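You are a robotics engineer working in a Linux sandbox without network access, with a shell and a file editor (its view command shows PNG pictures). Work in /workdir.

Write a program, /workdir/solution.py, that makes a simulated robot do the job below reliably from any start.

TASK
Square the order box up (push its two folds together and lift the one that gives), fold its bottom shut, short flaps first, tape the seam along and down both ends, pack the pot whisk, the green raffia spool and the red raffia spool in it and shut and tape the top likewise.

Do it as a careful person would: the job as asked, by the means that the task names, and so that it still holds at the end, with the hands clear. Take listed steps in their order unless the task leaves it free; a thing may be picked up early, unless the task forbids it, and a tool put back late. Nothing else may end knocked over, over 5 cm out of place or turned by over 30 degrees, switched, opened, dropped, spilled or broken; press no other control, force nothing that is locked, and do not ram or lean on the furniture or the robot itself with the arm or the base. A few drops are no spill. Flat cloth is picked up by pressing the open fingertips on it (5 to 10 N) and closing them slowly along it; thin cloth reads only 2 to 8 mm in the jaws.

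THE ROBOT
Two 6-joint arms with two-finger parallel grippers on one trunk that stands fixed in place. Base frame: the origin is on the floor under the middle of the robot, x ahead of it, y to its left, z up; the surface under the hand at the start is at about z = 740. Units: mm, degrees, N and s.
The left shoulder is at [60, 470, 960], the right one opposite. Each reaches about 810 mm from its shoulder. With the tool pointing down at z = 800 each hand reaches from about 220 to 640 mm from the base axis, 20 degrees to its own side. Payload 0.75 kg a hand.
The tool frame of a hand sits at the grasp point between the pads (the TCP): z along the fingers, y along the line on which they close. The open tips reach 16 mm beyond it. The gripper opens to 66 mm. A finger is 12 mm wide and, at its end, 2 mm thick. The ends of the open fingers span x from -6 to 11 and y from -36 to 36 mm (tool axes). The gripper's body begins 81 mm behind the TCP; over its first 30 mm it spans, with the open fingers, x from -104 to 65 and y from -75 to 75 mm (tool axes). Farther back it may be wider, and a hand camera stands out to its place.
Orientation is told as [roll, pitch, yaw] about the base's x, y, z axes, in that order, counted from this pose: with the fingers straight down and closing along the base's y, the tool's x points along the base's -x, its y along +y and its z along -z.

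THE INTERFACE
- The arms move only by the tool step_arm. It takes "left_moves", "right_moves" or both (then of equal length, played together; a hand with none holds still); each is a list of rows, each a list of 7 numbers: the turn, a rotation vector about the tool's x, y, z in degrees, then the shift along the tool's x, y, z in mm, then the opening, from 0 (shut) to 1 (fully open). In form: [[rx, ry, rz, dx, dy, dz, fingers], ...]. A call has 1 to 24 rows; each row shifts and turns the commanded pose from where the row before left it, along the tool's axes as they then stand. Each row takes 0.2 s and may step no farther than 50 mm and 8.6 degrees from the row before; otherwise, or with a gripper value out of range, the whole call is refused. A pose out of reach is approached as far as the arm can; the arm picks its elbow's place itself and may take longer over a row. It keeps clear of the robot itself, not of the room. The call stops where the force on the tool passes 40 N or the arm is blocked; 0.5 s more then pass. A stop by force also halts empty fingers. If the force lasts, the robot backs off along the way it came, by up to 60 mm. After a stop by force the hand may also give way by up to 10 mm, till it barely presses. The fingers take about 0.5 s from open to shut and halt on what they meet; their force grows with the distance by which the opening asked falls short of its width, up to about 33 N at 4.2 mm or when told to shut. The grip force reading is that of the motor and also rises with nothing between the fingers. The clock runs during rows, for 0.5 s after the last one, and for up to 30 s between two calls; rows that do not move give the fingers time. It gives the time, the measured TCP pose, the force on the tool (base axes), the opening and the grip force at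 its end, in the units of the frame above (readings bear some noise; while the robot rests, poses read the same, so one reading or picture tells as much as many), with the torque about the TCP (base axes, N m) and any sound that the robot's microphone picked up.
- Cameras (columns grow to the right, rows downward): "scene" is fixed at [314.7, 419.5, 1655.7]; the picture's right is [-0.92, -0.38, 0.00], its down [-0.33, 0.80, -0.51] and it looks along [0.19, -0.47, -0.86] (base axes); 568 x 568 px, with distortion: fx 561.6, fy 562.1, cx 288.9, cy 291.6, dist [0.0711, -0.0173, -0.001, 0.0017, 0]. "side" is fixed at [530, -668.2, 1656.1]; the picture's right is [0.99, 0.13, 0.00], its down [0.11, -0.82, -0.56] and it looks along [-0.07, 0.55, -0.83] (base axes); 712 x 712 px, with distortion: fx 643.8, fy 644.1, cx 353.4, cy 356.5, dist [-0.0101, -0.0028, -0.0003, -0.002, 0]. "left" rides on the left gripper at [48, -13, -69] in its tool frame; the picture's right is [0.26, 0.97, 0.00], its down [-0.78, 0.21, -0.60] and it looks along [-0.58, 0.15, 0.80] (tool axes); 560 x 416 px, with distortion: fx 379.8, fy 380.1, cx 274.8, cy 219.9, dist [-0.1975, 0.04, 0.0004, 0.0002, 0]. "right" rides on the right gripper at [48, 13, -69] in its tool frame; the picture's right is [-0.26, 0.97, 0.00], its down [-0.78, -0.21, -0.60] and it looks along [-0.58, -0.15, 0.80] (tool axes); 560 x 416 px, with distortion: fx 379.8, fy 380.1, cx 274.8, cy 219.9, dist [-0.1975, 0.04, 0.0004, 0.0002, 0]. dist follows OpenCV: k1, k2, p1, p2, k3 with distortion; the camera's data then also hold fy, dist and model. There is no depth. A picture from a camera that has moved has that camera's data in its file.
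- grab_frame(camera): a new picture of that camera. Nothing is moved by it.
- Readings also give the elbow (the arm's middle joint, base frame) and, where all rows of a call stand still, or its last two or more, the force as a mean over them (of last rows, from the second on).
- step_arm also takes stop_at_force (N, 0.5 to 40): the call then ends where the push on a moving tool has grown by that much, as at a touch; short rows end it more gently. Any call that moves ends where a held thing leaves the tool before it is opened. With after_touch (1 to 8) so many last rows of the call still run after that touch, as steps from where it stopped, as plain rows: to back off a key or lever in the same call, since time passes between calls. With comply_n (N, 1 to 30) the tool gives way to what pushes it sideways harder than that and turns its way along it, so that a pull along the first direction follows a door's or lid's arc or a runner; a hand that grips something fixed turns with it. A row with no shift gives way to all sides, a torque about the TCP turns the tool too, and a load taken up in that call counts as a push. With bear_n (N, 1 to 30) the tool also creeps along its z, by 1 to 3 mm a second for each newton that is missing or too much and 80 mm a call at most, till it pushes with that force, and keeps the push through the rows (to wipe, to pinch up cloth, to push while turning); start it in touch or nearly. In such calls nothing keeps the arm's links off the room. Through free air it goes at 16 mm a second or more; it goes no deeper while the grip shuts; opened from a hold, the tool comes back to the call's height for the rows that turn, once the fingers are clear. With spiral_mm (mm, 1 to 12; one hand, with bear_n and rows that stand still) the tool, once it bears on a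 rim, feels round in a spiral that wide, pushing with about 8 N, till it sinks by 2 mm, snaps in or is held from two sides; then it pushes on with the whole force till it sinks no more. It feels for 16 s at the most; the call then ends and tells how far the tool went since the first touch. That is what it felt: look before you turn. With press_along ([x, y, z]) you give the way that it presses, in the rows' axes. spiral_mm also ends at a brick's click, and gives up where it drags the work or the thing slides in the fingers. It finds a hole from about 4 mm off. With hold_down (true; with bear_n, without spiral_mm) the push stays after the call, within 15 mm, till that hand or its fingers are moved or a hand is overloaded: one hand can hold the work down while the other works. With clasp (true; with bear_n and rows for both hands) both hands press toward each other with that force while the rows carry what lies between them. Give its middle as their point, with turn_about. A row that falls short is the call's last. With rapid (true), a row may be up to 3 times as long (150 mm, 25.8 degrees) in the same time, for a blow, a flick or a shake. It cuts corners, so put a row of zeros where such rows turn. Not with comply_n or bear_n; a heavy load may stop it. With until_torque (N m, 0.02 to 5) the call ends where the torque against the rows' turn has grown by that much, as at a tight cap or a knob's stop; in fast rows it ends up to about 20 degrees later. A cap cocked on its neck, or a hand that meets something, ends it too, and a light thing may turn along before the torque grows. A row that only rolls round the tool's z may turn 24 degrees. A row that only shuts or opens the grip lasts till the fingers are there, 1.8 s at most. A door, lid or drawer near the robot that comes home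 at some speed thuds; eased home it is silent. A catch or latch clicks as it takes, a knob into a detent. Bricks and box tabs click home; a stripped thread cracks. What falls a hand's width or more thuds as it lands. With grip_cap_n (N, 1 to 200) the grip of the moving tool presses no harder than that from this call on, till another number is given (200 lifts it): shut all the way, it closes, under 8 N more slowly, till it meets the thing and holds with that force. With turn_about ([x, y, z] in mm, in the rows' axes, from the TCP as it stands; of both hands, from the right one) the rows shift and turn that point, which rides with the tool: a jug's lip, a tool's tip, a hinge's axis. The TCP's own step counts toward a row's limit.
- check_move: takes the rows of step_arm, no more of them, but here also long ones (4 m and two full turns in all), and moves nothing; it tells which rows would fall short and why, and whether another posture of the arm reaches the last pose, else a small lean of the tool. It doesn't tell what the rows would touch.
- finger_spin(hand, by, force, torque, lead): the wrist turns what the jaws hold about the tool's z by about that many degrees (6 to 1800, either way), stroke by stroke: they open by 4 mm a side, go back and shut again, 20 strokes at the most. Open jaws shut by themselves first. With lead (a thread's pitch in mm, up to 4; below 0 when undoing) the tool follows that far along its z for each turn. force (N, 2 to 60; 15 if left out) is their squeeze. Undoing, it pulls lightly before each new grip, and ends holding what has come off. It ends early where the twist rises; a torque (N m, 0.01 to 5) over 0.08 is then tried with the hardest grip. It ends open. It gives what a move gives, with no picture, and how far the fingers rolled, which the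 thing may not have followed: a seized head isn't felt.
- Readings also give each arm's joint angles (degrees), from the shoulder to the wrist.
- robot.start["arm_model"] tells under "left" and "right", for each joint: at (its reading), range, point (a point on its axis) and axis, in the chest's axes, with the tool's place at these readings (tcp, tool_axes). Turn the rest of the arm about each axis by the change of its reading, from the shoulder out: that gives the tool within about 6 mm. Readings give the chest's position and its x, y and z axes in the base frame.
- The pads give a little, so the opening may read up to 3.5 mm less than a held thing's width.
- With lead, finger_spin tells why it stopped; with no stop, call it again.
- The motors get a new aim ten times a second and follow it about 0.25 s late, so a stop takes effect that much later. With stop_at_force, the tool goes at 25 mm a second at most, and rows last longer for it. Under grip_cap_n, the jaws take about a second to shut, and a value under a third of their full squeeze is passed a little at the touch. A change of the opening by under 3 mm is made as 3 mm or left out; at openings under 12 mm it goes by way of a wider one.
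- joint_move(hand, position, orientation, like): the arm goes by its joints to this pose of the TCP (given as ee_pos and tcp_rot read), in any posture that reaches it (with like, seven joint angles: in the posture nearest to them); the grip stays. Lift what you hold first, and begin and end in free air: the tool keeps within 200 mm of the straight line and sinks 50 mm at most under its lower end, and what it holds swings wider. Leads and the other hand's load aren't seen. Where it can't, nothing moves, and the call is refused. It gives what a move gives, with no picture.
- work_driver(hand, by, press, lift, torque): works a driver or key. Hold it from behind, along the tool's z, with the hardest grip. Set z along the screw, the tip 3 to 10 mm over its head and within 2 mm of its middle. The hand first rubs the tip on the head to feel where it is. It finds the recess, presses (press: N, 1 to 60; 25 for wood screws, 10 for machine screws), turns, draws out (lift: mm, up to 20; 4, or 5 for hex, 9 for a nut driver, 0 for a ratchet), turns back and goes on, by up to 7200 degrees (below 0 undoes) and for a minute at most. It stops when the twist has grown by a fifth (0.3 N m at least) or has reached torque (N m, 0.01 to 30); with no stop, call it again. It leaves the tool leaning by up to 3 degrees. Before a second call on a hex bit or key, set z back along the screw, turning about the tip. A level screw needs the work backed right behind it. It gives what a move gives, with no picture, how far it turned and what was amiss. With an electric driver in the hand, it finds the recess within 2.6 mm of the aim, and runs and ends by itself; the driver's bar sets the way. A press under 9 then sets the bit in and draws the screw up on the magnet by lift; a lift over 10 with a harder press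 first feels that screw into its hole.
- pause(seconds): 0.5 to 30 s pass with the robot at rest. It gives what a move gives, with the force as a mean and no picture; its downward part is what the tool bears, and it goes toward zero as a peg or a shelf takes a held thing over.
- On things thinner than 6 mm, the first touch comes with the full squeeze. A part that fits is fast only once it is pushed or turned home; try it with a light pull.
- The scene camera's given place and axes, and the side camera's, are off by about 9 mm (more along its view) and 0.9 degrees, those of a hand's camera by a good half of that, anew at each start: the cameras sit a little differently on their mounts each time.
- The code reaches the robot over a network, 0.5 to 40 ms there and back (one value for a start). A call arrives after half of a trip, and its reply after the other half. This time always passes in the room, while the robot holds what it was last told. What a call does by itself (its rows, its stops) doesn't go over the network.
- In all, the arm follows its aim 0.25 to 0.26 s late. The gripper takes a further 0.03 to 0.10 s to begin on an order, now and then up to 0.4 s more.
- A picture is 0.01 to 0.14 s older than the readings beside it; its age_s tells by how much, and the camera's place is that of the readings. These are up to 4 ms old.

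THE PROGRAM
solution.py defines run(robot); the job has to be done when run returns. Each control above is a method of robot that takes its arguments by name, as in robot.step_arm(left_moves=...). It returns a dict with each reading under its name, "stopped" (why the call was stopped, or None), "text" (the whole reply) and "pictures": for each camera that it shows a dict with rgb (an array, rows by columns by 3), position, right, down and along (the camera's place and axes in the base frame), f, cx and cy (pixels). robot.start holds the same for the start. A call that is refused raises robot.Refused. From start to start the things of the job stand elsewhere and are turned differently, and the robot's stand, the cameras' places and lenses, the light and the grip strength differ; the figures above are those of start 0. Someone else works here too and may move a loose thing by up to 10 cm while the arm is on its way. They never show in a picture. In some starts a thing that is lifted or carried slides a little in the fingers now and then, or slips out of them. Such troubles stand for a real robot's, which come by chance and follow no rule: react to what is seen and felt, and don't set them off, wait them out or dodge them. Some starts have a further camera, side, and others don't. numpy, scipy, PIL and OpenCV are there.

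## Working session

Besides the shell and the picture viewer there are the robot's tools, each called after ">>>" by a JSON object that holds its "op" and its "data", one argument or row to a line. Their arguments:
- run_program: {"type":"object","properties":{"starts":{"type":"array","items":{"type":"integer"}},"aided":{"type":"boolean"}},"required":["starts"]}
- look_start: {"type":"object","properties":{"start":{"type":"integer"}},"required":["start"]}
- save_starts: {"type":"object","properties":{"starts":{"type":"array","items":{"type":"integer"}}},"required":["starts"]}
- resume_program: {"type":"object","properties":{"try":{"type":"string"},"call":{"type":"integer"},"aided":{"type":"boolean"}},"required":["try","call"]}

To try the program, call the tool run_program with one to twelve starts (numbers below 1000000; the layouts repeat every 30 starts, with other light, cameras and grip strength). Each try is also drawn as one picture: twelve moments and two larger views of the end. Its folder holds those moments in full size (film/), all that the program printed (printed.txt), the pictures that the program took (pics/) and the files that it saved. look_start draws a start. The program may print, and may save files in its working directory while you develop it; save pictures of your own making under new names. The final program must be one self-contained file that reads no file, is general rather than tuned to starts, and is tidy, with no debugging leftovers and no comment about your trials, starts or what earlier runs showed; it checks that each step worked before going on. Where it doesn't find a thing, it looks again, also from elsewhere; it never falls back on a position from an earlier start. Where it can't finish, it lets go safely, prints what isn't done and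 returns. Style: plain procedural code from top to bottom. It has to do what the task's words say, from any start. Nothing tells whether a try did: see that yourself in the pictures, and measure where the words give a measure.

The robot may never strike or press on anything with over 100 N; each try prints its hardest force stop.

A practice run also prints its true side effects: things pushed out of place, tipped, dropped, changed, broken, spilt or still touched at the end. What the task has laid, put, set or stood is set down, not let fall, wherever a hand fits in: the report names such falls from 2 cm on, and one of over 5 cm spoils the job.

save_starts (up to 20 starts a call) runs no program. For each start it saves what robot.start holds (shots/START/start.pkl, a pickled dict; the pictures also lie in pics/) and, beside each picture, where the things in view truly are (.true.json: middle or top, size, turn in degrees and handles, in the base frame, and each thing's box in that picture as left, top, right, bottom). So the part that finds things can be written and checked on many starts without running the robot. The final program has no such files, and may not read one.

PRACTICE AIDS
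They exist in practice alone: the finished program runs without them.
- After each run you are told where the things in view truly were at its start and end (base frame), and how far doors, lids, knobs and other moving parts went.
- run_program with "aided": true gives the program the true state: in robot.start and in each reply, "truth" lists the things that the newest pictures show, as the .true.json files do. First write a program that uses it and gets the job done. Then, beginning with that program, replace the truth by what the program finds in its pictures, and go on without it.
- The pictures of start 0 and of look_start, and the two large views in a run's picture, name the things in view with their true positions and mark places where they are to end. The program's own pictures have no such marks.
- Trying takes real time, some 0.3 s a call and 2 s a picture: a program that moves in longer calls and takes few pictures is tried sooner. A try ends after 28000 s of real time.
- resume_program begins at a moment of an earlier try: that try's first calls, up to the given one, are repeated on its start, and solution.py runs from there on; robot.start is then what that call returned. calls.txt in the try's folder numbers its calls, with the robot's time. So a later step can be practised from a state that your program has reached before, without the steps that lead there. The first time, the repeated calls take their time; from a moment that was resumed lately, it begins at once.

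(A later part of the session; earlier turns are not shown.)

>>> {"op": "run_program", "data": {
  "starts": [18,19,20,21,22,23],
  "aided": true
}}

```text
start 18: the program ran to its end; ended at 486 s after 255 calls; force stops 3, the hardest at 40 N; side effects: none; picture: runs/099_start18/film.png
truly, at the start (base frame, mm): order box middle [436.0, -108.0, 742.0], turned -62.0 degrees; pot whisk middle [463.0, 170.0, 764.0], turned -97.0 degrees; order box inside top [387.0, -134.0, 818.0], turned -62.0 degrees; green raffia spool middle [468.0, 328.0, 768.0], turned 128.0 degrees; red raffia spool middle [677.0, 214.0, 768.0], turned -115.0 degrees; order box left bottom flap middle [323.0, -97.0, 748.0], turned to 0.0 degrees (shut 90.0, open 0.0); order box left wall middle [407.0, -53.0, 748.0], turned to 2.0 degrees (shut 90.0, open 0.0); order box front bottom flap middle [348.0, -154.0, 742.0], turned to 0.0 degrees (shut 90.0, open 0.0); order box left top flap middle [491.0, -9.0, 748.0], turned to 0.0 degrees (shut 90.0, open 0.0); order box front top flap middle [523.0, -62.0, 742.0], turned to 0.0 degrees (shut 90.0, open 0.0); order box back bottom flap middle [418.0, -287.0, 751.0], turned to 0.0 degrees (shut 90.0, open 0.0); order box back wall middle [505.0, -241.0, 751.0], turned to 178.0 degrees (shut 90.0, open 0.0); order box back top flap middle [593.0, -195.0, 751.0], turned to 0.0 degrees (shut 90.0, open 0.0); order box right bottom flap middle [451.0, -341.0, 744.0], turned to -0.0 degrees (shut 90.0, open 0.0); order box right top flap middle [619.0, -252.0, 744.0], turned to -0.0 degrees (shut 90.0, open 0.0)
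truly, at the end (base frame, mm): order box middle [376.0, -188.0, 876.0], turned -23.0 degrees; pot whisk middle [447.0, 193.0, 765.0], turned -89.0 degrees; order box inside top [406.0, -117.0, 931.0], turned -23.0 degrees; green raffia spool middle [468.0, 328.0, 768.0], turned 128.0 degrees; red raffia spool middle [576.0, 275.0, 768.0], turned -115.0 degrees; order box front bottom flap middle [388.0, -160.0, 960.0], turned to 53.3 degrees (shut 90.0, open 0.0); order box left bottom flap middle [312.0, -78.0, 931.0], turned to 92.0 degrees (shut 90.0, open 0.0); order box back bottom flap middle [424.0, -70.0, 964.0], turned to 43.4 degrees (shut 90.0, open 0.0); order box left wall middle [276.0, -63.0, 876.0], turned to 90.6 degrees (shut 90.0, open 0.0); order box right bottom flap middle [498.0, -156.0, 931.0], turned to 93.2 degrees (shut 90.0, open 0.0); order box back wall middle [434.0, -46.0, 876.0], turned to 89.4 degrees (shut 90.0, open 0.0); order box front top flap middle [374.0, -193.0, 778.0], turned to -7.0 degrees (shut 90.0, open 0.0); order box right wall middle [534.0, -170.0, 876.0], turned to 90.6 degrees (shut 90.0, open 0.0); order box left top flap middle [276.0, -63.0, 781.0], turned to 0.0 degrees (shut 90.0, open 0.0); order box back top flap middle [432.0, -50.0, 778.0], turned to 7.3 degrees (shut 90.0, open 0.0); order box right top flap middle [533.0, -171.0, 781.0], turned to 0.1 degrees (shut 90.0, open 0.0)
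truly, parts that move: order box left bottom flap turns from 90 (shut) to 0 (open) degrees: 0 at the start, -12.3 to 155.1 on the way, 92 at the end; order box left wall turns from 90 (shut) to 0 (open) degrees: 2 at the start, 2 to 135 on the way, 90.6 at the end; order box front bottom flap turns from 90 (shut) to 0 (open) degrees: 0 at the start, 0 to 90.4 on the way, 53.3 at the end; order box left top flap turns from 90 (shut) to 0 (open) degrees: 0 at the start, 0 to 0 on the way, 0 at the end; order box front top flap turns from 90 (shut) to 0 (open) degrees: 0 at the start, -20.1 to 3.7 on the way, -7 at the end; order box back bottom flap turns from 90 (shut) to 0 (open) degrees: 0 at the start, -13.9 to 75.3 on the way, 43.4 at the end; order box back wall turns from 90 (shut) to 0 (open) degrees: 178 at the start, 45 to 178 on the way, 89.4 at the end; order box back top flap turns from 90 (shut) to 0 (open) degrees: 0 at the start, 0 to 18 on the way, 7.3 at the end

start 19: the program ran to its end; ended at 396 s after 227 calls; force stops 1, the hardest at 40 N; side effects: none; picture: runs/099_start19/film.png
truly, at the start (base frame, mm): order box middle [383.0, -88.0, 742.0], turned -78.0 degrees; pot whisk middle [457.0, 151.0, 764.0], turned -98.0 degrees; order box inside top [329.0, -99.0, 818.0], turned -78.0 degrees; green raffia spool middle [409.0, 374.0, 768.0], turned -174.0 degrees; red raffia spool middle [501.0, 277.0, 768.0], turned 117.0 degrees; order box front bottom flap middle [286.0, -109.0, 742.0], turned to 0.0 degrees (shut 90.0, open 0.0); order box left bottom flap middle [277.0, -47.0, 748.0], turned to 0.0 degrees (shut 90.0, open 0.0); order box left wall middle [370.0, -27.0, 748.0], turned to 2.0 degrees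 (shut 90.0, open 0.0); order box back wall middle [414.0, -235.0, 751.0], turned to 178.0 degrees (shut 90.0, open 0.0); order box back bottom flap middle [317.0, -255.0, 751.0], turned to 0.0 degrees (shut 90.0, open 0.0); order box front top flap middle [479.0, -68.0, 742.0], turned to 0.0 degrees (shut 90.0, open 0.0); order box left top flap middle [463.0, -7.0, 748.0], turned to 0.0 degrees (shut 90.0, open 0.0); order box back top flap middle [510.0, -214.0, 751.0], turned to 0.0 degrees (shut 90.0, open 0.0); order box right bottom flap middle [334.0, -316.0, 744.0], turned to -0.0 degrees (shut 90.0, open 0.0); order box right wall middle [427.0, -296.0, 744.0], turned to 2.0 degrees (shut 90.0, open 0.0); order box right top flap middle [520.0, -276.0, 744.0], turned to -0.0 degrees (shut 90.0, open 0.0)
truly, at the end (base frame, mm): order box middle [385.0, -107.0, 876.0], turned -29.0 degrees; pot whisk middle [452.0, 201.0, 764.0], turned -90.0 degrees; order box inside top [422.0, -40.0, 931.0], turned -29.0 degrees; green raffia spool middle [409.0, 374.0, 768.0], turned -174.0 degrees; red raffia spool middle [501.0, 277.0, 768.0], turned 117.0 degrees; order box front bottom flap middle [399.0, -82.0, 962.0], turned to 48.9 degrees (shut 90.0, open 0.0); order box left bottom flap middle [336.0, 7.0, 932.0], turned to 91.5 degrees (shut 90.0, open 0.0); order box left wall middle [303.0, 27.0, 876.0], turned to 87.4 degrees (shut 90.0, open 0.0); order box back bottom flap middle [451.0, -2.0, 961.0], turned to 51.5 degrees (shut 90.0, open 0.0); order box back wall middle [465.0, 24.0, 876.0], turned to 92.6 degrees (shut 90.0, open 0.0); order box right bottom flap middle [514.0, -89.0, 931.0], turned to 93.2 degrees (shut 90.0, open 0.0); order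 box left top flap middle [303.0, 27.0, 781.0], turned to -1.0 degrees (shut 90.0, open 0.0); order box front top flap middle [383.0, -110.0, 778.0], turned to -5.6 degrees (shut 90.0, open 0.0); order box right wall middle [547.0, -109.0, 876.0], turned to 87.4 degrees (shut 90.0, open 0.0); order box back top flap middle [463.0, 21.0, 778.0], turned to 5.2 degrees (shut 90.0, open 0.0); red tape gun middle [419.0, -470.0, 769.0], turned 28.0 degrees
truly, parts that move: order box front bottom flap turns from 90 (shut) to 0 (open) degrees: 0 at the start, 0 to 90.5 on the way, 48.9 at the end; order box left bottom flap turns from 90 (shut) to 0 (open) degrees: 0 at the start, -12.3 to 154 on the way, 91.5 at the end; order box left wall turns from 90 (shut) to 0 (open) degrees: 2 at the start, 2 to 135 on the way, 87.4 at the end; order box back wall turns from 90 (shut) to 0 (open) degrees: 178 at the start, 45 to 178 on the way, 92.6 at the end; order box back bottom flap turns from 90 (shut) to 0 (open) degrees: 0 at the start, -14.7 to 90.4 on the way, 51.5 at the end; order box front top flap turns from 90 (shut) to 0 (open) degrees: 0 at the start, -14.4 to 2.3 on the way, -5.6 at the end; order box left top flap turns from 90 (shut) to 0 (open) degrees: 0 at the start, -1.1 to 0 on the way, -1 at the end; order box back top flap turns from 90 (shut) to 0 (open) degrees: 0 at the start, 0 to 15.4 on the way, 5.2 at the end

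start 20: the program ran to its end; ended at 438 s after 244 calls; force stops 2, the hardest at 44 N; side effects: none; picture: runs/099_start20/film.png
truly, at the start (base frame, mm): order box middle [442.0, -106.0, 742.0], turned -79.0 degrees; pot whisk middle [429.0, 90.0, 764.0], turned -85.0 degrees; order box inside top [388.0, -117.0, 818.0], turned -79.0 degrees; green raffia spool middle [365.0, 313.0, 768.0], turned 154.0 degrees; red raffia spool middle [504.0, 270.0, 768.0], turned 79.0 degrees; order box front bottom flap middle [345.0, -125.0, 742.0], turned to 0.0 degrees (shut 90.0, open 0.0); order box back bottom flap middle [373.0, -272.0, 751.0], turned to 0.0 degrees (shut 90.0, open 0.0); order box left bottom flap middle [337.0, -63.0, 748.0], turned to 0.0 degrees (shut 90.0, open 0.0); order box back wall middle [470.0, -254.0, 751.0], turned to 178.0 degrees (shut 90.0, open 0.0); order box left wall middle [430.0, -45.0, 748.0], turned to 2.0 degrees (shut 90.0, open 0.0); order box right bottom flap middle [388.0, -333.0, 744.0], turned to -0.0 degrees (shut 90.0, open 0.0); order box front top flap middle [539.0, -88.0, 742.0], turned to 0.0 degrees (shut 90.0, open 0.0); order box right wall middle [482.0, -315.0, 744.0], turned to 2.0 degrees (shut 90.0, open 0.0); order box left top flap middle [523.0, -27.0, 748.0], turned to 0.0 degrees (shut 90.0, open 0.0); order box back top flap middle [567.0, -235.0, 751.0], turned to 0.0 degrees (shut 90.0, open 0.0); order box right top flap middle [575.0, -297.0, 744.0], turned to -0.0 degrees (shut 90.0, open 0.0)
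truly, at the end (base frame, mm): order box middle [394.0, -151.0, 876.0], turned -24.0 degrees; pot whisk middle [451.0, 219.0, 765.0], turned -89.0 degrees; order box inside top [426.0, -81.0, 931.0], turned -24.0 degrees; green raffia spool middle [365.0, 313.0, 768.0], turned 154.0 degrees; red raffia spool middle [500.0, 300.0, 768.0], turned 79.0 degrees; order box front bottom flap middle [407.0, -123.0, 960.0], turned to 53.3 degrees (shut 90.0, open 0.0); order box left bottom flap middle [335.0, -41.0, 931.0], turned to 91.9 degrees (shut 90.0, open 0.0); order box left wall middle [301.0, -25.0, 876.0], turned to 88.0 degrees (shut 90.0, open 0.0); order box back bottom flap middle [450.0, -39.0, 961.0], turned to 49.4 degrees (shut 90.0, open 0.0); order box right bottom flap middle [521.0, -122.0, 931.0], turned to 92.7 degrees (shut 90.0, open 0.0); order box back wall middle [462.0, -13.0, 876.0], turned to 92.0 degrees (shut 90.0, open 0.0); order box front top flap middle [392.0, -155.0, 778.0], turned to -7.1 degrees (shut 90.0, open 0.0); order box left top flap middle [301.0, -25.0, 781.0], turned to 0.3 degrees (shut 90.0, open 0.0); order box right wall middle [555.0, -138.0, 876.0], turned to 88.0 degrees (shut 90.0, open 0.0); order box back top flap middle [459.0, -18.0, 777.0], turned to 8.2 degrees (shut 90.0, open 0.0); red tape gun middle [435.0, -464.0, 769.0], turned 11.0 degrees
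truly, parts that move: order box front bottom flap turns from 90 (shut) to 0 (open) degrees: 0 at the start, 0 to 90.4 on the way, 53.3 at the end; order box back bottom flap turns from 90 (shut) to 0 (open) degrees: 0 at the start, -14.1 to 85.9 on the way, 49.4 at the end; order box left bottom flap turns from 90 (shut) to 0 (open) degrees: 0 at the start, -11.8 to 154.8 on the way, 91.9 at the end; order box back wall turns from 90 (shut) to 0 (open) degrees: 178 at the start, 45 to 178 on the way, 92 at the end; order box left wall turns from 90 (shut) to 0 (open) degrees: 2 at the start, 2 to 135 on the way, 88 at the end; order box right bottom flap turns from 90 (shut) to 0 (open) degrees: -0 at the start, -11.6 to 156.7 on the way, 92.7 at the end; order box front top flap turns from 90 (shut) to 0 (open) degrees: 0 at the start, -20.7 to 3.5 on the way, -7.1 at the end; order box right wall turns from 90 (shut) to 0 (open) degrees: 2 at the start, 2 to 135 on the way, 88 at the end

start 21: the program ran to its end; ended at 528 s after 295 calls; force stops 7, the hardest at 48 N; side effects: none; picture: runs/099_start21/film.png
truly, at the start (base frame, mm): order box middle [462.0, -169.0, 742.0], turned -106.0 degrees; pot whisk middle [421.0, 66.0, 764.0], turned -80.0 degrees; order box inside top [409.0, -153.0, 818.0], turned -106.0 degrees; green raffia spool middle [369.0, 306.0, 768.0], turned -77.0 degrees; red raffia spool middle [524.0, 221.0, 768.0], turned 72.0 degrees; order box front bottom flap middle [367.0, -141.0, 742.0], turned to 0.0 degrees (shut 90.0, open 0.0); order box left bottom flap middle [388.0, -82.0, 748.0], turned to 0.0 degrees (shut 90.0, open 0.0); order box back bottom flap middle [324.0, -284.0, 751.0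], turned to 0.0 degrees (shut 90.0, open 0.0); order box left wall middle [479.0, -108.0, 748.0], turned to 2.0 degrees (shut 90.0, open 0.0); order box back wall middle [419.0, -312.0, 751.0], turned to 178.0 degrees (shut 90.0, open 0.0); order box right bottom flap middle [311.0, -346.0, 744.0], turned to -0.0 degrees (shut 90.0, open 0.0); order box left top flap middle [570.0, -135.0, 748.0], turned to 0.0 degrees (shut 90.0, open 0.0); order box front top flap middle [556.0, -196.0, 742.0], turned to 0.0 degrees (shut 90.0, open 0.0); order box right wall middle [402.0, -373.0, 744.0], turned to 2.0 degrees (shut 90.0, open 0.0); order box back top flap middle [514.0, -340.0, 751.0], turned to 0.0 degrees (shut 90.0, open 0.0); order box right top flap middle [493.0, -399.0, 744.0], turned to -0.0 degrees (shut 90.0, open 0.0)
truly, at the end (base frame, mm): order box middle [410.0, -202.0, 876.0], turned -9.0 degrees; pot whisk middle [455.0, 178.0, 764.0], turned -89.0 degrees; order box inside top [422.0, -126.0, 931.0], turned -9.0 degrees; green raffia spool middle [369.0, 306.0, 768.0], turned -77.0 degrees; red raffia spool middle [531.0, 249.0, 768.0], turned 69.0 degrees; order box front bottom flap middle [415.0, -172.0, 960.0], turned to 53.4 degrees (shut 90.0, open 0.0); order box left bottom flap middle [322.0, -109.0, 932.0], turned to 92.2 degrees (shut 90.0, open 0.0); order box back bottom flap middle [428.0, -80.0, 960.0], turned to 53.4 degrees (shut 90.0, open 0.0); order box left wall middle [284.0, -103.0, 876.0], turned to 90.6 degrees (shut 90.0, open 0.0); order box back wall middle [433.0, -50.0, 876.0], turned to 89.4 degrees (shut 90.0, open 0.0); order box right bottom flap middle [521.0, -143.0, 931.0], turned to 92.9 degrees (shut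 90.0, open 0.0); order box front top flap middle [409.0, -206.0, 778.0], turned to -6.2 degrees (shut 90.0, open 0.0); order box left top flap middle [284.0, -103.0, 781.0], turned to -0.0 degrees (shut 90.0, open 0.0); order box right wall middle [559.0, -148.0, 876.0], turned to 90.6 degrees (shut 90.0, open 0.0); order box back top flap middle [433.0, -50.0, 778.0], turned to 1.2 degrees (shut 90.0, open 0.0); order box right top flap middle [559.0, -149.0, 781.0], turned to 0.0 degrees (shut 90.0, open 0.0)
truly, parts that move: order box front bottom flap turns from 90 (shut) to 0 (open) degrees: 0 at the start, 0 to 90.6 on the way, 53.4 at the end; order box left bottom flap turns from 90 (shut) to 0 (open) degrees: 0 at the start, -12.8 to 155 on the way, 92.2 at the end; order box back bottom flap turns from 90 (shut) to 0 (open) degrees: 0 at the start, -14.6 to 90.6 on the way, 53.4 at the end; order box left wall turns from 90 (shut) to 0 (open) degrees: 2 at the start, 2 to 135 on the way, 90.6 at the end; order box back wall turns from 90 (shut) to 0 (open) degrees: 178 at the start, 45 to 178 on the way, 89.4 at the end; order box right bottom flap turns from 90 (shut) to 0 (open) degrees: -0 at the start, -12.5 to 156.4 on the way, 92.9 at the end; order box left top flap turns from 90 (shut) to 0 (open) degrees: 0 at the start, 0 to 0 on the way, -0 at the end; order box front top flap turns from 90 (shut) to 0 (open) degrees: 0 at the start, -22.3 to 3.5 on the way, -6.2 at the end

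start 22: the program ran to its end; ended at 558 s after 311 calls; force stops 5, the hardest at 42 N; side effects: none; picture: runs/099_start22/film.png
truly, at the start (base frame, mm): order box middle [432.0, -159.0, 742.0], turned -83.0 degrees; pot whisk middle [404.0, 93.0, 764.0], turned 85.0 degrees; order box inside top [378.0, -165.0, 818.0], turned -83.0 degrees; green raffia spool middle [419.0, 173.0, 768.0], turned -25.0 degrees; red raffia spool middle [588.0, 145.0, 768.0], turned -12.0 degrees; order box left bottom flap middle [330.0, -108.0, 748.0], turned to 0.0 degrees (shut 90.0, open 0.0); order box front bottom flap middle [334.0, -171.0, 742.0], turned to 0.0 degrees (shut 90.0, open 0.0); order box left wall middle [424.0, -96.0, 748.0], turned to 2.0 degrees (shut 90.0, open 0.0); order box back bottom flap middle [353.0, -320.0, 751.0], turned to 0.0 degrees (shut 90.0, open 0.0); order box back wall middle [451.0, -307.0, 751.0], turned to 178.0 degrees (shut 90.0, open 0.0); order box left top flap middle [518.0, -84.0, 748.0], turned to 0.0 degrees (shut 90.0, open 0.0); order box front top flap middle [530.0, -146.0, 742.0], turned to 0.0 degrees (shut 90.0, open 0.0); order box right bottom flap middle [364.0, -381.0, 744.0], turned to -0.0 degrees (shut 90.0, open 0.0); order box right wall middle [458.0, -370.0, 744.0], turned to 2.0 degrees (shut 90.0, open 0.0); order box back top flap middle [549.0, -295.0, 751.0], turned to 0.0 degrees (shut 90.0, open 0.0); order box right top flap middle [553.0, -357.0, 744.0], turned to -0.0 degrees (shut 90.0, open 0.0)
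truly, at the end (base frame, mm): order box middle [393.0, -157.0, 876.0], turned -17.0 degrees; pot whisk middle [453.0, 174.0, 765.0], turned 90.0 degrees; order box inside top [415.0, -83.0, 931.0], turned -17.0 degrees; green raffia spool middle [424.0, 255.0, 768.0], turned -27.0 degrees; red raffia spool middle [589.0, 253.0, 768.0], turned -12.0 degrees; order box front bottom flap middle [404.0, -120.0, 937.0], turned to 89.5 degrees (shut 90.0, open 0.0); order box left bottom flap middle [320.0, -55.0, 932.0], turned to 91.9 degrees (shut 90.0, open 0.0); order box left wall middle [283.0, -43.0, 876.0], turned to 88.8 degrees (shut 90.0, open 0.0); order box back bottom flap middle [429.0, -47.0, 938.0], turned to 89.2 degrees (shut 90.0, open 0.0); order box back wall middle [440.0, -10.0, 876.0], turned to 91.2 degrees (shut 90.0, open 0.0); order box right bottom flap middle [514.0, -112.0, 931.0], turned to 93.5 degrees (shut 90.0, open 0.0); order box front top flap middle [392.0, -160.0, 778.0], turned to -5.7 degrees (shut 90.0, open 0.0); order box left top flap middle [283.0, -43.0, 781.0], turned to -1.1 degrees (shut 90.0, open 0.0); order box right wall middle [550.0, -123.0, 876.0], turned to 88.8 degrees (shut 90.0, open 0.0); order box back top flap middle [440.0, -12.0, 778.0], turned to 3.4 degrees (shut 90.0, open 0.0); order box right top flap middle [550.0, -123.0, 781.0], turned to 0.8 degrees (shut 90.0, open 0.0)
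truly, parts that move: order box left bottom flap turns from 90 (shut) to 0 (open) degrees: 0 at the start, -10.6 to 154.5 on the way, 91.9 at the end; order box front bottom flap turns from 90 (shut) to 0 (open) degrees: 0 at the start, 0 to 90.7 on the way, 89.5 at the end; order box left wall turns from 90 (shut) to 0 (open) degrees: 2 at the start, 2 to 135 on the way, 88.8 at the end; order box back bottom flap turns from 90 (shut) to 0 (open) degrees: 0 at the start, -13.4 to 90.5 on the way, 89.2 at the end; order box back wall turns from 90 (shut) to 0 (open) degrees: 178 at the start, 45 to 178 on the way, 91.2 at the end; order box left top flap turns from 90 (shut) to 0 (open) degrees: 0 at the start, -1.3 to 0 on the way, -1.1 at the end; order box front top flap turns from 90 (shut) to 0 (open) degrees: 0 at the start, -21.2 to 3.3 on the way, -5.7 at the end; order box right bottom flap turns from 90 (shut) to 0 (open) degrees: -0 at the start, -11.2 to 157.4 on the way, 93.5 at the end

start 23: the program ran to its end; ended at 419 s after 237 calls; force stops 3, the hardest at 44 N; side effects: none; picture: runs/099_start23/film.png
truly, at the start (base frame, mm): order box middle [395.0, -129.0, 742.0], turned -94.0 degrees; pot whisk middle [461.0, 111.0, 764.0], turned 104.0 degrees; order box inside top [341.0, -125.0, 818.0], turned -94.0 degrees; green raffia spool middle [391.0, 274.0, 768.0], turned -95.0 degrees; red raffia spool middle [310.0, 290.0, 768.0], turned 78.0 degrees; order box left bottom flap middle [305.0, -60.0, 748.0], turned to 0.0 degrees (shut 90.0, open 0.0); order box front bottom flap middle [297.0, -122.0, 742.0], turned to 0.0 degrees (shut 90.0, open 0.0); order box left wall middle [400.0, -67.0, 748.0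], turned to 2.0 degrees (shut 90.0, open 0.0); order box back bottom flap middle [286.0, -272.0, 751.0], turned to 0.0 degrees (shut 90.0, open 0.0); order box left top flap middle [495.0, -74.0, 748.0], turned to 0.0 degrees (shut 90.0, open 0.0); order box back wall middle [384.0, -279.0, 751.0], turned to 178.0 degrees (shut 90.0, open 0.0); order box front top flap middle [494.0, -137.0, 742.0], turned to 0.0 degrees (shut 90.0, open 0.0); order box back top flap middle [483.0, -286.0, 751.0], turned to 0.0 degrees (shut 90.0, open 0.0); order box right bottom flap middle [285.0, -334.0, 744.0], turned to -0.0 degrees (shut 90.0, open 0.0); order box right wall middle [380.0, -342.0, 744.0], turned to 2.0 degrees (shut 90.0, open 0.0); order box right top flap middle [474.0, -348.0, 744.0], turned to -0.0 degrees (shut 90.0, open 0.0)
truly, at the end (base frame, mm): order box middle [381.0, -195.0, 876.0], turned -27.0 degrees; pot whisk middle [459.0, 180.0, 764.0], turned 91.0 degrees; order box inside top [416.0, -127.0, 931.0], turned -27.0 degrees; green raffia spool middle [391.0, 274.0, 768.0], turned -95.0 degrees; red raffia spool middle [310.0, 290.0, 768.0], turned 78.0 degrees; order box front bottom flap middle [395.0, -168.0, 960.0], turned to 53.3 degrees (shut 90.0, open 0.0); order box left bottom flap middle [324.0, -79.0, 932.0], turned to 91.1 degrees (shut 90.0, open 0.0); order box back bottom flap middle [432.0, -84.0, 960.0], turned to 53.3 degrees (shut 90.0, open 0.0); order box left wall middle [289.0, -63.0, 876.0], turned to 91.8 degrees (shut 90.0, open 0.0); order box right bottom flap middle [503.0, -172.0, 931.0], turned to 93.4 degrees (shut 90.0, open 0.0); order box back wall middle [446.0, -56.0, 876.0], turned to 88.2 degrees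 (shut 90.0, open 0.0); order box front top flap middle [379.0, -199.0, 778.0], turned to -6.6 degrees (shut 90.0, open 0.0); order box right wall middle [538.0, -188.0, 876.0], turned to 91.8 degrees (shut 90.0, open 0.0); order box left top flap middle [289.0, -63.0, 781.0], turned to -1.0 degrees (shut 90.0, open 0.0); order box back top flap middle [446.0, -57.0, 778.0], turned to 1.3 degrees (shut 90.0, open 0.0); order box right top flap middle [538.0, -188.0, 781.0], turned to 0.5 degrees (shut 90.0, open 0.0)
truly, parts that move: order box left bottom flap turns from 90 (shut) to 0 (open) degrees: 0 at the start, -11 to 153.2 on the way, 91.1 at the end; order box front bottom flap turns from 90 (shut) to 0 (open) degrees: 0 at the start, 0 to 90.4 on the way, 53.3 at the end; order box left wall turns from 90 (shut) to 0 (open) degrees: 2 at the start, 2 to 135 on the way, 91.8 at the end; order box back bottom flap turns from 90 (shut) to 0 (open) degrees: 0 at the start, -13.9 to 90.4 on the way, 53.3 at the end; order box left top flap turns from 90 (shut) to 0 (open) degrees: 0 at the start, -1.2 to 0 on the way, -1 at the end; order box back wall turns from 90 (shut) to 0 (open) degrees: 178 at the start, 45 to 178 on the way, 88.2 at the end; order box front top flap turns from 90 (shut) to 0 (open) degrees: 0 at the start, -20.4 to 3.7 on the way, -6.6 at the end; order box back top flap turns from 90 (shut) to 0 (open) degrees: 0 at the start, -2.1 to 11.4 on the way, 1.3 at the end
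```

```bash
cd /workdir; ./S 099
```

```text
099_start18: cal 0.89 <red> <pot> make_@77 make_@86
  ! #101 push_folds:918 stopped in row 11 (left hand):  40 N ;
  ! #103 push_folds:919 heard: thud
 squar@110[432 -128 -93] squar@126[432 -87 -98] squar@140[427 -72 -100] stand@157 seat@173 fold_@185
  ! #193 fold_longs:1046 stopped in row 4 (right hand):  40 N ;
  ! #195 fold_longs:1046 stopped in row 3 (right hand):  40 N ;
 shut_@206[400 -125 -27]
  ! shut_and_tape@206 #206 [400 -125 -27 90 90 90 90 90] 0.87 T[409 -106 874] -27 th 92 bot 92 93 90 74 top 0 0 -14 16
 <tap>
  ! tape: the gun's roller is not to be seen
 shut_@249[408 -131 -23]
  ! shut_and_tape@249 #249 [408 -131 -23 91 90 90 90 90] 0.89 T[405 -117 876] -23 th 91 bot 92 93 53 43 top 0 0 -7 7
 shut_@253[407 -128 -21]
  ! Stopped: the seam can't be taped. Not done: shutting and taping its bottom, packing the pot whisk, packing the green raffia spool, packing the red raf
  ! END T[405 -117 876] yaw -23 wz 100 th 91 bot 92 93 53 43 top 0 0 -7 7 t 485.9


099_start19: cal 0.90 <pot> make_@53 make_@62 squar@86[421 -110 -92] stand@102 seat@117 fold_@131
  ! #141 fold_longs:1046 stopped in row 4 (right hand):  40 N ;
 shut_@153[399 -118 -23]
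  ! shut_and_tape@153 #153 [399 -118 -23 90 90 90 90 90] 0.89 T[404 -101 876] -23 th 92 bot 91 93 90 79 top -1 0 -9 14
 <tap> r[,0,116] r[-42,15] r[,11,113] g(-80/-6) g(-93/11) r[-94,6] g(-97/11) r[-81,14] g(-100/12) r[-46,23] g(-139/8)
  ! tape: the roller does not run as it should
 shut_@221[428 -64 -23]
  ! shut_and_tape@221 #221 [428 -64 -23 87 90 90 90 90] 0.81 T[425 -42 876] -29 th 87 bot 91 93 48 51 top -1 0 -5 5
 shut_@225[426 -50 -29]
  ! Stopped: the seam can't be taped. Not done: shutting and taping its bottom, packing the pot whisk, packing the green raffia spool, packing the red raf
  ! END T[425 -42 876] yaw -29 wz 100 th 87 bot 91 93 48 51 top -1 0 -5 5 t 396.2


099_start20: cal 0.89 <red> <pot> make_@71 make_@80 squar@103[427 -88 -93] stand@117 seat@130 fold_@143
  ! #152 fold_longs:1046 stopped in row 4 (right hand):  41 N ;
  ! #154 fold_longs:1046 stopped in row 3 (right hand):  44 N ;
 shut_@165[404 -124 -26]
  ! shut_and_tape@165 #165 [404 -124 -26 92 90 90 90 90] 0.80 T[401 -107 876] -26 th 92 bot 92 92 89 78 top 0 0 -11 9
 <tap> r[-24,22] g(-16/-24) g(-24/-4) r[17,52] g(-28/-2) r[,66,109] g(-41/-1) r[,50,109] g(-83/0) g(-85/-0) g(-82/-1) g(-77/2) shut_@234[427 -91 -24]
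  ! #237 tape_shades min -0.04 med 0.01 nan 0 [1 0 1 1 0 0 -1 -0 -0 -4 -2 1 3 3 2 2 2 1 1 1]
  ! #238 tape_shades min -0.00 med 0.00 nan 5 [0 0 0 0 0 nan nan nan nan nan 10 9 9 6 3 0 0 -0 0 1]
 shut_@242[428 -91 -24]
  ! Stopped: the seam can't be taped. Not done: shutting and taping its bottom, packing the pot whisk, packing the green raffia spool, packing the red raf
  ! END T[428 -82 876] yaw -24 wz 100 th 88 bot 91 92 53 49 top 0 0 -7 8 t 437.6


099_start21: cal 0.91 <red> <pot> make_@75 make_@84 make_@93 make_@102 squar@124[440 -117 -105] stand@141 seat@154 fold_@165
  ! #172 fold_longs:1046 stopped in row 4 (right hand):  40 N ;
  ! #174 fold_longs:1046 stopped in row 3 (right hand):  48 N ;
  ! #175 fold_longs:1046 stopped in row 17 (right hand):  44 N ;
  ! #177 fold_longs:1046 stopped in row 4 (right hand):  48 N ;
  ! fold_longs: an arm is blocked
 shut_@183[409 -135 -33] shut_@202[421 -126 -10] <tap> r[-49,73] r[13,21] r[-54,18] g(-5/-36)
  ! #236 tape:1207 stopped in row 13 (right hand):  40 N ;
  ! #238 tape:1208 stopped in row 3 (right hand):  40 N ;
  ! #239 tape:1208 stopped in row 3 (right hand):  40 N ;
 g(-14/-7) r[,62,115] g(-19/-3) r[-14,12] g(-10/-1) r[-4,12] g(-2/-4) g(5/-5) g(15/-6) g(14/7) shut_@285[421 -129 -9]
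  ! #288 tape_shades min -0.14 med -0.02 nan 1 [-2 -2 -4 -2 -2 -3 -2 -2 nan -5 -1 0 0 -1 -14 71 68 63 57 58]
  ! #289 tape_shades min 0.00 med 0.00 nan 0 [0 0 0 0 0 0 0 0 0 0 0 0 0 0 0 2 0 3 1 3]
 shut_@293[421 -128 -9]
  ! Stopped: the seam can't be taped. Not done: shutting and taping its bottom, packing the pot whisk, packing the green raffia spool, packing the red raf
  ! END T[421 -126 876] yaw -9 wz 100 th 91 bot 92 92 53 53 top 0 0 -6 1 t 527.7


099_start22: cal 0.88 <gre> <red> <pot> make_@89 make_@98 make_@107 squar@128[425 -129 -93] stand@144 seat@160 fold_@178
  ! #186 fold_longs:1046 stopped in row 4 (right hand):  40 N ;
  ! #188 fold_longs:1046 stopped in row 3 (right hand):  42 N ;
  ! fold_longs: the hands do not rest on level flaps
 shut_@202[412 -110 -31]
  ! #211 fold_longs:1046 stopped in row 4 (right hand):  40 N ;
  ! #213 fold_longs:1046 stopped in row 3 (right hand):  40 N ;
 shut_@224[418 -94 -17] <tap> r[-32,29] r[-23,27] g(-0/-31)
  ! #255 tape:1208 stopped in row 3 (right hand):  40 N ;
 g(-11/-5) r[-9,9] g(-2/-3) r[,0,10] g(-4/-2) r[-2,10] g(-3/-3) g(1/-5) g(8/-6) g(9/9) shut_@301[419 -89 -16]
  ! #305 tape_shades min 0.00 med 0.00 nan 1 [0 0 0 0 0 0 0 0 0 0 0 0 0 nan 5 0 1 1 1 1]
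 shut_@309[418 -90 -16]
  ! Stopped: the seam can't be taped. Not done: shutting and taping its bottom, packing the pot whisk, packing the green raffia spool, packing the red raf
  ! END T[417 -84 876] yaw -17 wz 100 th 89 bot 91 93 89 89 top -1 0 -5 3 t 557.7


099_start23: cal 0.93 <pot> make_@60
  ! #64 slide:848 stopped in row 2 (right hand):  43 N ;
 make_@70 squar@94[409 -129 -91] stand@107 seat@119 fold_@130
  ! #138 fold_longs:1046 stopped in row 4 (right hand):  40 N ;
  ! #140 fold_longs:1046 stopped in row 3 (right hand):  44 N ;
 shut_@151[406 -140 -27] <tap> r[,61,117] r[-94,23] r[-35,30] g(-3/-23) g(-12/-4) r[,43,117] g(-23/-3) r[-15,12] g(-17/-3) r[,4,115] g(-24/-3) g(-19/-4) g(-22/-3) g(-16/6) shut_@227[407 -129 -27]
  ! #230 tape_shades min -0.07 med -0.01 nan 0 [-2 -1 -1 -1 -2 -2 -1 -1 -4 -1 -1 0 -0 -7 -7 2 0 2 2 -0]
  ! #231 tape_shades min -0.09 med -0.00 nan 3 [nan nan -3 -4 -4 -4 -3 -4 -0 -1 -0 1 1 nan -9 -0 1 1 0 0]
 shut_@235[407 -130 -27]
  ! Stopped: the seam can't be taped. Not done: shutting and taping its bottom, packing the pot whisk, packing the green raffia spool, packing the red raf
  ! END T[414 -126 877] yaw -27 wz 100 th 92 bot 91 93 53 53 top -1 0 -6 1 t 418.7
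```

```bash
cd /workdir; ls; wc -l core.py see.py steps.py main.py dev.py; cat main.py
```

```text
F
L
M
S
V
Y
Z
__pycache__
c1.py
c10.py
c11.py
c12.py
c13.py
c14.py
c15.py
c16.py
c17.py
c18.py
c19.py
c2.py
c20.py
c21.py
c22.py
c23.py
c24.py
c25.py
c26.py
c27.py
c28.py
c29.py
c3.py
c30.py
c31.py
c4.py
c5.py
c6.py
c7.py
c8.py
c9.py
cal.pkl
calY.pkl
caldata.pkl
core.py
dat.py
dev.py
e1.py
e2.py
fake.py
lib0.py
lib1.py
lib2.py
main.py
mk
o1.txt
off.py
old
pics
runs
s_flaps.py
s_long.py
s_short.py
see.py
shapes.py
sheet.py
shots
solution.py
start0
steps.py
t1.py
t2.py
t3.py
t4.py
t5.py
t6.py
t7.py
truths.py
v
  336 core.py
  355 see.py
  686 steps.py
   24 main.py
  149 dev.py
 1550 total


def run(robot):
    undone = ["squaring the box up", "shutting and taping its bottom", *(f"packing the {name}" for name in GOODS),
              "shutting and taping its top"]
    try:
        wake(robot)
        box = square_up(survey())
        undone.pop(0)
        box = shut_and_tape(insist(stand_up, box, *CLOSING, 80, 0, 0, 0, 0))
        undone.pop(0)
        box = turn_over(box)
        for name in GOODS:
            box = pack(name, box)
            undone.pop(0)
        shut_and_tape(box)
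        undone.pop(0)
        hover(**{hand: overview(hand) for hand in HANDS})
    except (Trouble, robot.Refused) as trouble:
        print(f"Stopped: {trouble}. Not done: {', '.join(undone) or 'moving the hands away'}.")
        try:
            let_go()
        except (Trouble, robot.Refused) as trouble:
            print(f"The hands may not be clear: {trouble}.")
```

```bash
cd /workdir; cat core.py
```

```text
"""Squares up the order box, shuts and tapes its bottom, packs it, and shuts and tapes its top.

Units are mm, degrees and N. Places are in the robot's base frame.
"""
import re

import cv2
import numpy as np
from scipy import ndimage
from scipy.optimize import least_squares
from scipy.spatial.transform import Rotation

HANDS = ("left", "right")
X, Y, Z = np.eye(3)
ZERO = np.zeros(3)
TABLE, ALOFT = 740.0, 1065.0

# The arms: six joints each, from the shoulder to the wrist.
SHOULDER = {"left": np.array([60.0, 470, 960]), "right": np.array([60.0, -470, 960])}
MIRROR = {"left": -1, "right": 1}
LOWEST = np.array([-173, -102, 4, -173, -103, -173])
HIGHEST = np.array([173, 69, 176, 173, 124, 173])
STIFFNESS = np.array([1.2, 5.5, 5.0, 1.2, 1.7, 1.2])  # N m per degree
FASTEST = np.array([9, 7, 7, 14, 12, 14])  # degrees a row
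WRIST, REACH = 199.7, 588
TIP = np.array([4, 0, 15.5])
DOWN = np.diag([-1.0, 1, -1])

arm = {}    # per hand: the pose last commanded and what it was meant to achieve
state = {}  # the robot, its latest reply and what is known of the things
# How far each camera is shifted and turned on its mount, and how far each joint lies from its reading.
errors = {"left": np.zeros(12), "right": np.zeros(12), "scene": np.zeros(6)}


class Trouble(Exception):
    """A step could not be done."""


# ---------------------------------------------------------------- geometry

def vec(*parts):
    return np.array(parts, float)


def unit(v):
    return np.asarray(v, float) / np.linalg.norm(v)


def sin(degrees):
    return np.sin(np.radians(degrees))


def cos(degrees):
    return np.cos(np.radians(degrees))


def wrap(degrees, period=360):
    return (degrees + period / 2) % period - period / 2


def heading(degrees):
    return vec(cos(degrees), sin(degrees), 0)


def bearing(v):
    return np.degrees(np.arctan2(v[1], v[0]))


def spin(v):
    """The rotation matrix of a rotation vector."""
    return cv2.Rodrigues(np.radians(v))[0]


def rotvec(R):
    return Rotation.from_matrix(R).as_rotvec(degrees=True)


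def axes(z, x):
    """Axes with this z, and with x as near to the given one as can be."""
    z = unit(z)
    x = unit(x - z * (x @ z))
    return np.column_stack([x, np.cross(z, x), z])


def leaning(toward, degrees, x=None):
    """A tool that points down with its wrist leaning that way; its camera is on the side x."""
    return axes(-Z * cos(degrees) - toward * sin(degrees), toward if x is None else x)


def forward(hand, q):
    """The tool's place and axes at these joint angles."""
    side = MIRROR[hand]
    R = spin(Z * side * q[0]) @ spin(Y * q[1])
    p = SHOULDER[hand] + R @ vec(60, 0, 300)
    R = R @ spin(Y * q[2])
    p = p + R[:, 2] * 300
    R = R @ spin(Z * side * q[3]) @ spin(Y * q[4]) @ spin(Z * side * q[5])
    return p + R[:, 2] * WRIST, R


def stretch(hand, p, R):
    """The distance from the shoulder to the wrist; the arm is straight at 606."""
    return np.linalg.norm(p - R[:, 2] * WRIST - SHOULDER[hand])


def eased(hand, point, R, at):
    """The pose with the tool's point `at` at `point`, leaning toward the shoulder if the reach needs that."""
    wrist, shoulder = -R @ (at + Z * WRIST), SHOULDER[hand] - point
    near, far = np.linalg.norm(wrist), np.linalg.norm(shoulder)
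    if far > near + REACH:
        raise Trouble(f"{np.round(point)} is out of the {hand} hand's reach")
    if np.linalg.norm(wrist - shoulder) > REACH:
        angle = np.arccos(wrist @ shoulder / (near * far)) - np.arccos((near ** 2 + far ** 2 - REACH ** 2) / (2 * near * far))
        R = spin(unit(np.cross(wrist, shoulder)) * np.degrees(angle)) @ R
    return point - R @ at, R


def inverse(hand, p, R, near=None):
    """The joint angles for a pose, in the posture nearest to the given one or else with the wrist bent down."""
    w = p - R[:, 2] * WRIST - SHOULDER[hand]
    far, upper, side = np.linalg.norm(w), np.hypot(60, 300), MIRROR[hand]
    far = min(far, 604)
    slope = np.degrees(np.arctan2(np.hypot(w[0], w[1]), w[2]))
    lift = slope - np.degrees(np.arccos((upper ** 2 + far ** 2 - 9e4) / (2 * upper * far))) - 11.31
    fore = slope + np.degrees(np.arccos((9e4 + far ** 2 - upper ** 2) / (600 * far)))
    M = (spin(Z * bearing(w)) @ spin(Y * fore)).T @ R
    roll, twist = bearing(M[:, 2]), bearing((-M[2, 0], M[2, 1]))
    bend = np.degrees(np.arccos(np.clip(M[2, 2], -1, 1)))
    both = [vec(side * bearing(w), lift, fore - lift, side * wrap(roll + flip), bend * cos(flip),
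                side * wrap(twist + flip)) for flip in (0, 180)]
    if near is None:
        return both[int(abs(both[0][3]) > 140)]
    return min(both, key=lambda q: np.abs(q - near)[3:].sum())


def jacobian(hand, q):
    p, R = forward(hand, q)
    moved = [forward(hand, q + step) for step in np.eye(6) * 0.01]
    return np.array([np.r_[(p2 - p) / 1000, np.radians(rotvec(R2 @ R.T))] for p2, R2 in moved]).T / np.radians(0.01)


# ---------------------------------------------------------------- moving soft arms

def call(control, **arguments):
    reply = getattr(state["robot"], control)(**arguments)
    if "time_s" in reply:
        state["reply"] = reply
    state["heard"] += [line[6:].strip() for line in reply["text"].splitlines() if line.startswith("heard:")]
    return reply


def reading(hand):
    """The tool's place and axes, and the joint angles, as the motors tell them."""
    reply = state["reply"]
    p, R = vec(*reply[hand + "_ee_pos"]), Rotation.from_euler("xyz", reply[hand + "_tcp_rot"], True).as_matrix() @ DOWN
    return p, R, inverse(hand, p, R, np.delete(reply[hand + "_joint angles"], 2))


def joints(hand):
    return reading(hand)[2] + errors[hand][6:]


def pose(hand):
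    return forward(hand, joints(hand))


def fingertip(hand, at=TIP):
    p, R = pose(hand)
    return p + R @ at


def gap(hand):
    return state["reply"][hand + "_grip_width"]


def aim(point, R, push=ZERO, at=TIP, grip=None, loads=()):
    """A waypoint: the tool's point `at` is at `point` and pushes with `push`, while it also bears `loads`."""
    wrench = sum(np.r_[force, np.cross(R @ where / 1000, force)] for force, where in ((push, at), *loads))
    return {"point": point, "R": R, "at": at, "wrench": wrench, "grip": grip}


def aimed(hand, shift=ZERO, grip=None):
    """A waypoint, without any push, where the hand is now meant to be or that far from there."""
    p, R = forward(hand, arm[hand]["q"])
    return aim(p + R @ TIP + shift, R, grip=grip)


def above(way, height=ALOFT):
    """The waypoint without its push, and raised to that height."""
    return {**way, "point": vec(*way["point"][:2], max(height, way["point"][2])), "wrench": np.zeros(6)}


def forget(hand):
    """Takes the measured pose for the commanded one, as the robot does after a stop."""
    arm[hand].update(sent=reading(hand)[:2], q=joints(hand), wrench=np.zeros(6), slip=np.zeros(6))


def command(hand, q, wrench, slip):
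    """The pose to ask for, so that the joints reach q against their friction and a load."""
    p, R = forward(hand, q)
    out = np.hypot(*(p - R[:, 2] * WRIST - SHOULDER[hand])[:2]) / 1000
    lead = vec(0.08, 0.3 + 0.62 * out, 0.43, 0.18, 0.23, 0.16) * slip + vec(0, 0.35 - 1.3 * out, 0, 0, 0, 0)
    return forward(hand, q - errors[hand][6:] + lead + arm[hand]["trim"] + jacobian(hand, q).T @ wrench / STIFFNESS)


def leg(hand, start, ahead, count):
    """That many rows from one state of an arm straight to the first of the waypoints ahead."""
    goal = ahead[0]
    (p, R), at = forward(hand, start["q"]), goal["at"]
    p_end, R_end = eased(hand, goal["point"], goal["R"], at)
    swing, turn = inverse(hand, p_end, R_end) - start["q"], rotvec(R.T @ R_end)
    rows = [start]
    for part in np.arange(1, count + 1) / count:
        last, rough = rows[-1], start["q"] + swing * part
        turned = forward(hand, rough)[1] if np.abs(swing[3:]).max() > 80 else R @ spin(turn * part)
        q = inverse(hand, *eased(hand, (p + R @ at) * (1 - part) + goal["point"] * part, turned, at), rough)
        q = np.clip(q, LOWEST + errors[hand][6:], HIGHEST + errors[hand][6:])
        wrench = start["wrench"] + (goal["wrench"] - start["wrench"]) * part
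        slip = np.clip(last["slip"] + (q - last["q"]) * 4, -1, 1)
        grip = last["grip"] if goal["grip"] is None else goal["grip"]
        rows.append({"q": q, "wrench": wrench, "slip": slip, "grip": grip, "ahead": ahead,
                     "sent": command(hand, q, wrench, slip)})
    return rows[1:]


def steps(start, rows):
    """The rows as step_arm takes them."""
    out = []
    for before, row in zip([start] + rows, rows):
        (p, R), (p2, R2) = before["sent"], row["sent"]
        out.append([float(value) for value in (*rotvec(R.T @ R2), *(R.T @ (p2 - p)), row["grip"])])
    return out


def play(plan, **options):
    """Sends planned rows. Returns the row in which the robot stopped, if it did."""
    for first in range(0, len(next(iter(plan.values()))), 24):
        part = {hand: rows[first:first + 24] for hand, rows in plan.items()}
        reply = call("step_arm", **{hand + "_moves": steps(arm[hand], rows) for hand, rows in part.items()}, **options)
        stop = re.search(r"stopped in row (\d+)", reply["text"])
        done = min(max(int(stop[1]), 1), 24) if stop else 24
        for hand, rows in part.items():
            arm[hand].update(rows[:done][-1])
        if reply["stopped"]:
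            for hand in HANDS:
                forget(hand)
            if "left the tool" in reply["text"]:
                raise Trouble("a held thing has slipped out of the fingers")
            return {hand: rows[:done][-1] for hand, rows in part.items()}
    return None


def route(ways, step, turn):
    """The rows that take the hands through their waypoints together."""
    plan = {hand: [arm[hand]] for hand in ways}
    for index in range(max(map(len, ways.values()))):
        count = 2
        for _ in range(8):
            legs = {hand: leg(hand, plan[hand][-1], way[min(index, len(way) - 1):], count) for hand, way in ways.items()}
            rows = np.array([steps(plan[hand][-1], legs[hand]) for hand in ways])
            turns, shifts = np.linalg.norm(rows[..., :3], axis=2), np.linalg.norm(rows[..., 3:6], axis=2)
            bends = np.abs(np.diff([[row["q"] for row in plan[hand][-1:] + legs[hand]] for hand in ways], axis=1))
            excess = max(turns.max() / 8.4, shifts.max() / 48, turns[:, -1].max() / turn, shifts[:, -1].max() / step,
                         (bends.max(axis=(0, 1)) / FASTEST).max())
            if excess <= 1:
                break
            count = min(int(count * excess) + 1, 120)
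        else:
            raise Trouble("no smooth way for the arm")
        for hand in ways:
            plan[hand] += legs[hand]
    return {hand: rows[1:] for hand, rows in plan.items()}


def move(step=30, turn=7, **ways):
    """Takes one hand or both through their waypoints, `step` mm and `turn` degrees a row at most.

    A stop relaxes both arms, so both then go on to their waypoints, more slowly."""
    ways = {hand: way if isinstance(way, list) else [way] for hand, way in ways.items()}
    for pace in (1, 0.5, 0.3):
        stopped = play(route(ways, step * pace, turn * pace))
        if not stopped:
            return
        ways = {hand: stopped.get(hand, arm[hand])["ahead"] for hand in HANDS}
    raise Trouble("an arm is blocked")


def both(pairs, **options):
    move(left=[pair[0] for pair in pairs], right=[pair[1] for pair in pairs], **options)


def rise(*hands):
    """Lifts the hands straight up, clear of everything."""
    move(**{hand: above(aimed(hand)) for hand in hands})


def hover(height=ALOFT, **ways):
    """Takes hands up and over to above their waypoints."""
    move(**{hand: [above(aimed(hand), height), above(way, height)] for hand, way in ways.items()})


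def fingers(grip_cap_n=None, **openings):
    """Sets the opening of one hand or both, in mm, and waits for the fingers."""
    play({hand: [{**arm[hand], "grip": min(width / 66, 1.0)}] for hand, width in openings.items()},
         **({"grip_cap_n": grip_cap_n} if grip_cap_n else {}))


def settle(*hands):
    """In free air, trims the command till the hands are read where they are meant to be."""
    for _ in range(3):
        plan = {}
        for hand in hands:
            own = arm[hand]
            miss = own["q"] - joints(hand)
            if np.linalg.norm(forward(hand, own["q"])[0] - pose(hand)[0]) > 2 and np.abs(miss).max() < 4:
                own["trim"] = np.clip(own["trim"] + np.clip(miss, -1.2, 1.2), -2.5, 2.5)
                slip = np.clip(own["slip"] + miss * 4, -1, 1)
                plan[hand] = [{"slip": slip, "grip": own["grip"], "sent": command(hand, own["q"], own["wrench"], slip)}]
        if not plan:
            return
        play(plan)


def wake(robot):
    """Gives each arm a known command, a little above where it stands."""
    state.update(robot=robot, reply=robot.start, heard=[], table={}, places={}, home=None, borrowed=False, worked=False, taped=False, turned=False)
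    for hand in HANDS:
        p, R, _ = reading(hand)
        p = p + Z * 25
        call("joint_move", hand=hand, position=p.tolist(), like=state["reply"][hand + "_joint angles"],
             orientation=Rotation.from_matrix(R @ DOWN).as_euler("xyz", True).tolist())
        arm[hand] = {"grip": 1.0, "trim": np.zeros(6)}
        forget(hand)
        arm[hand].update(sent=(p, R), ahead=[aimed(hand)])
```

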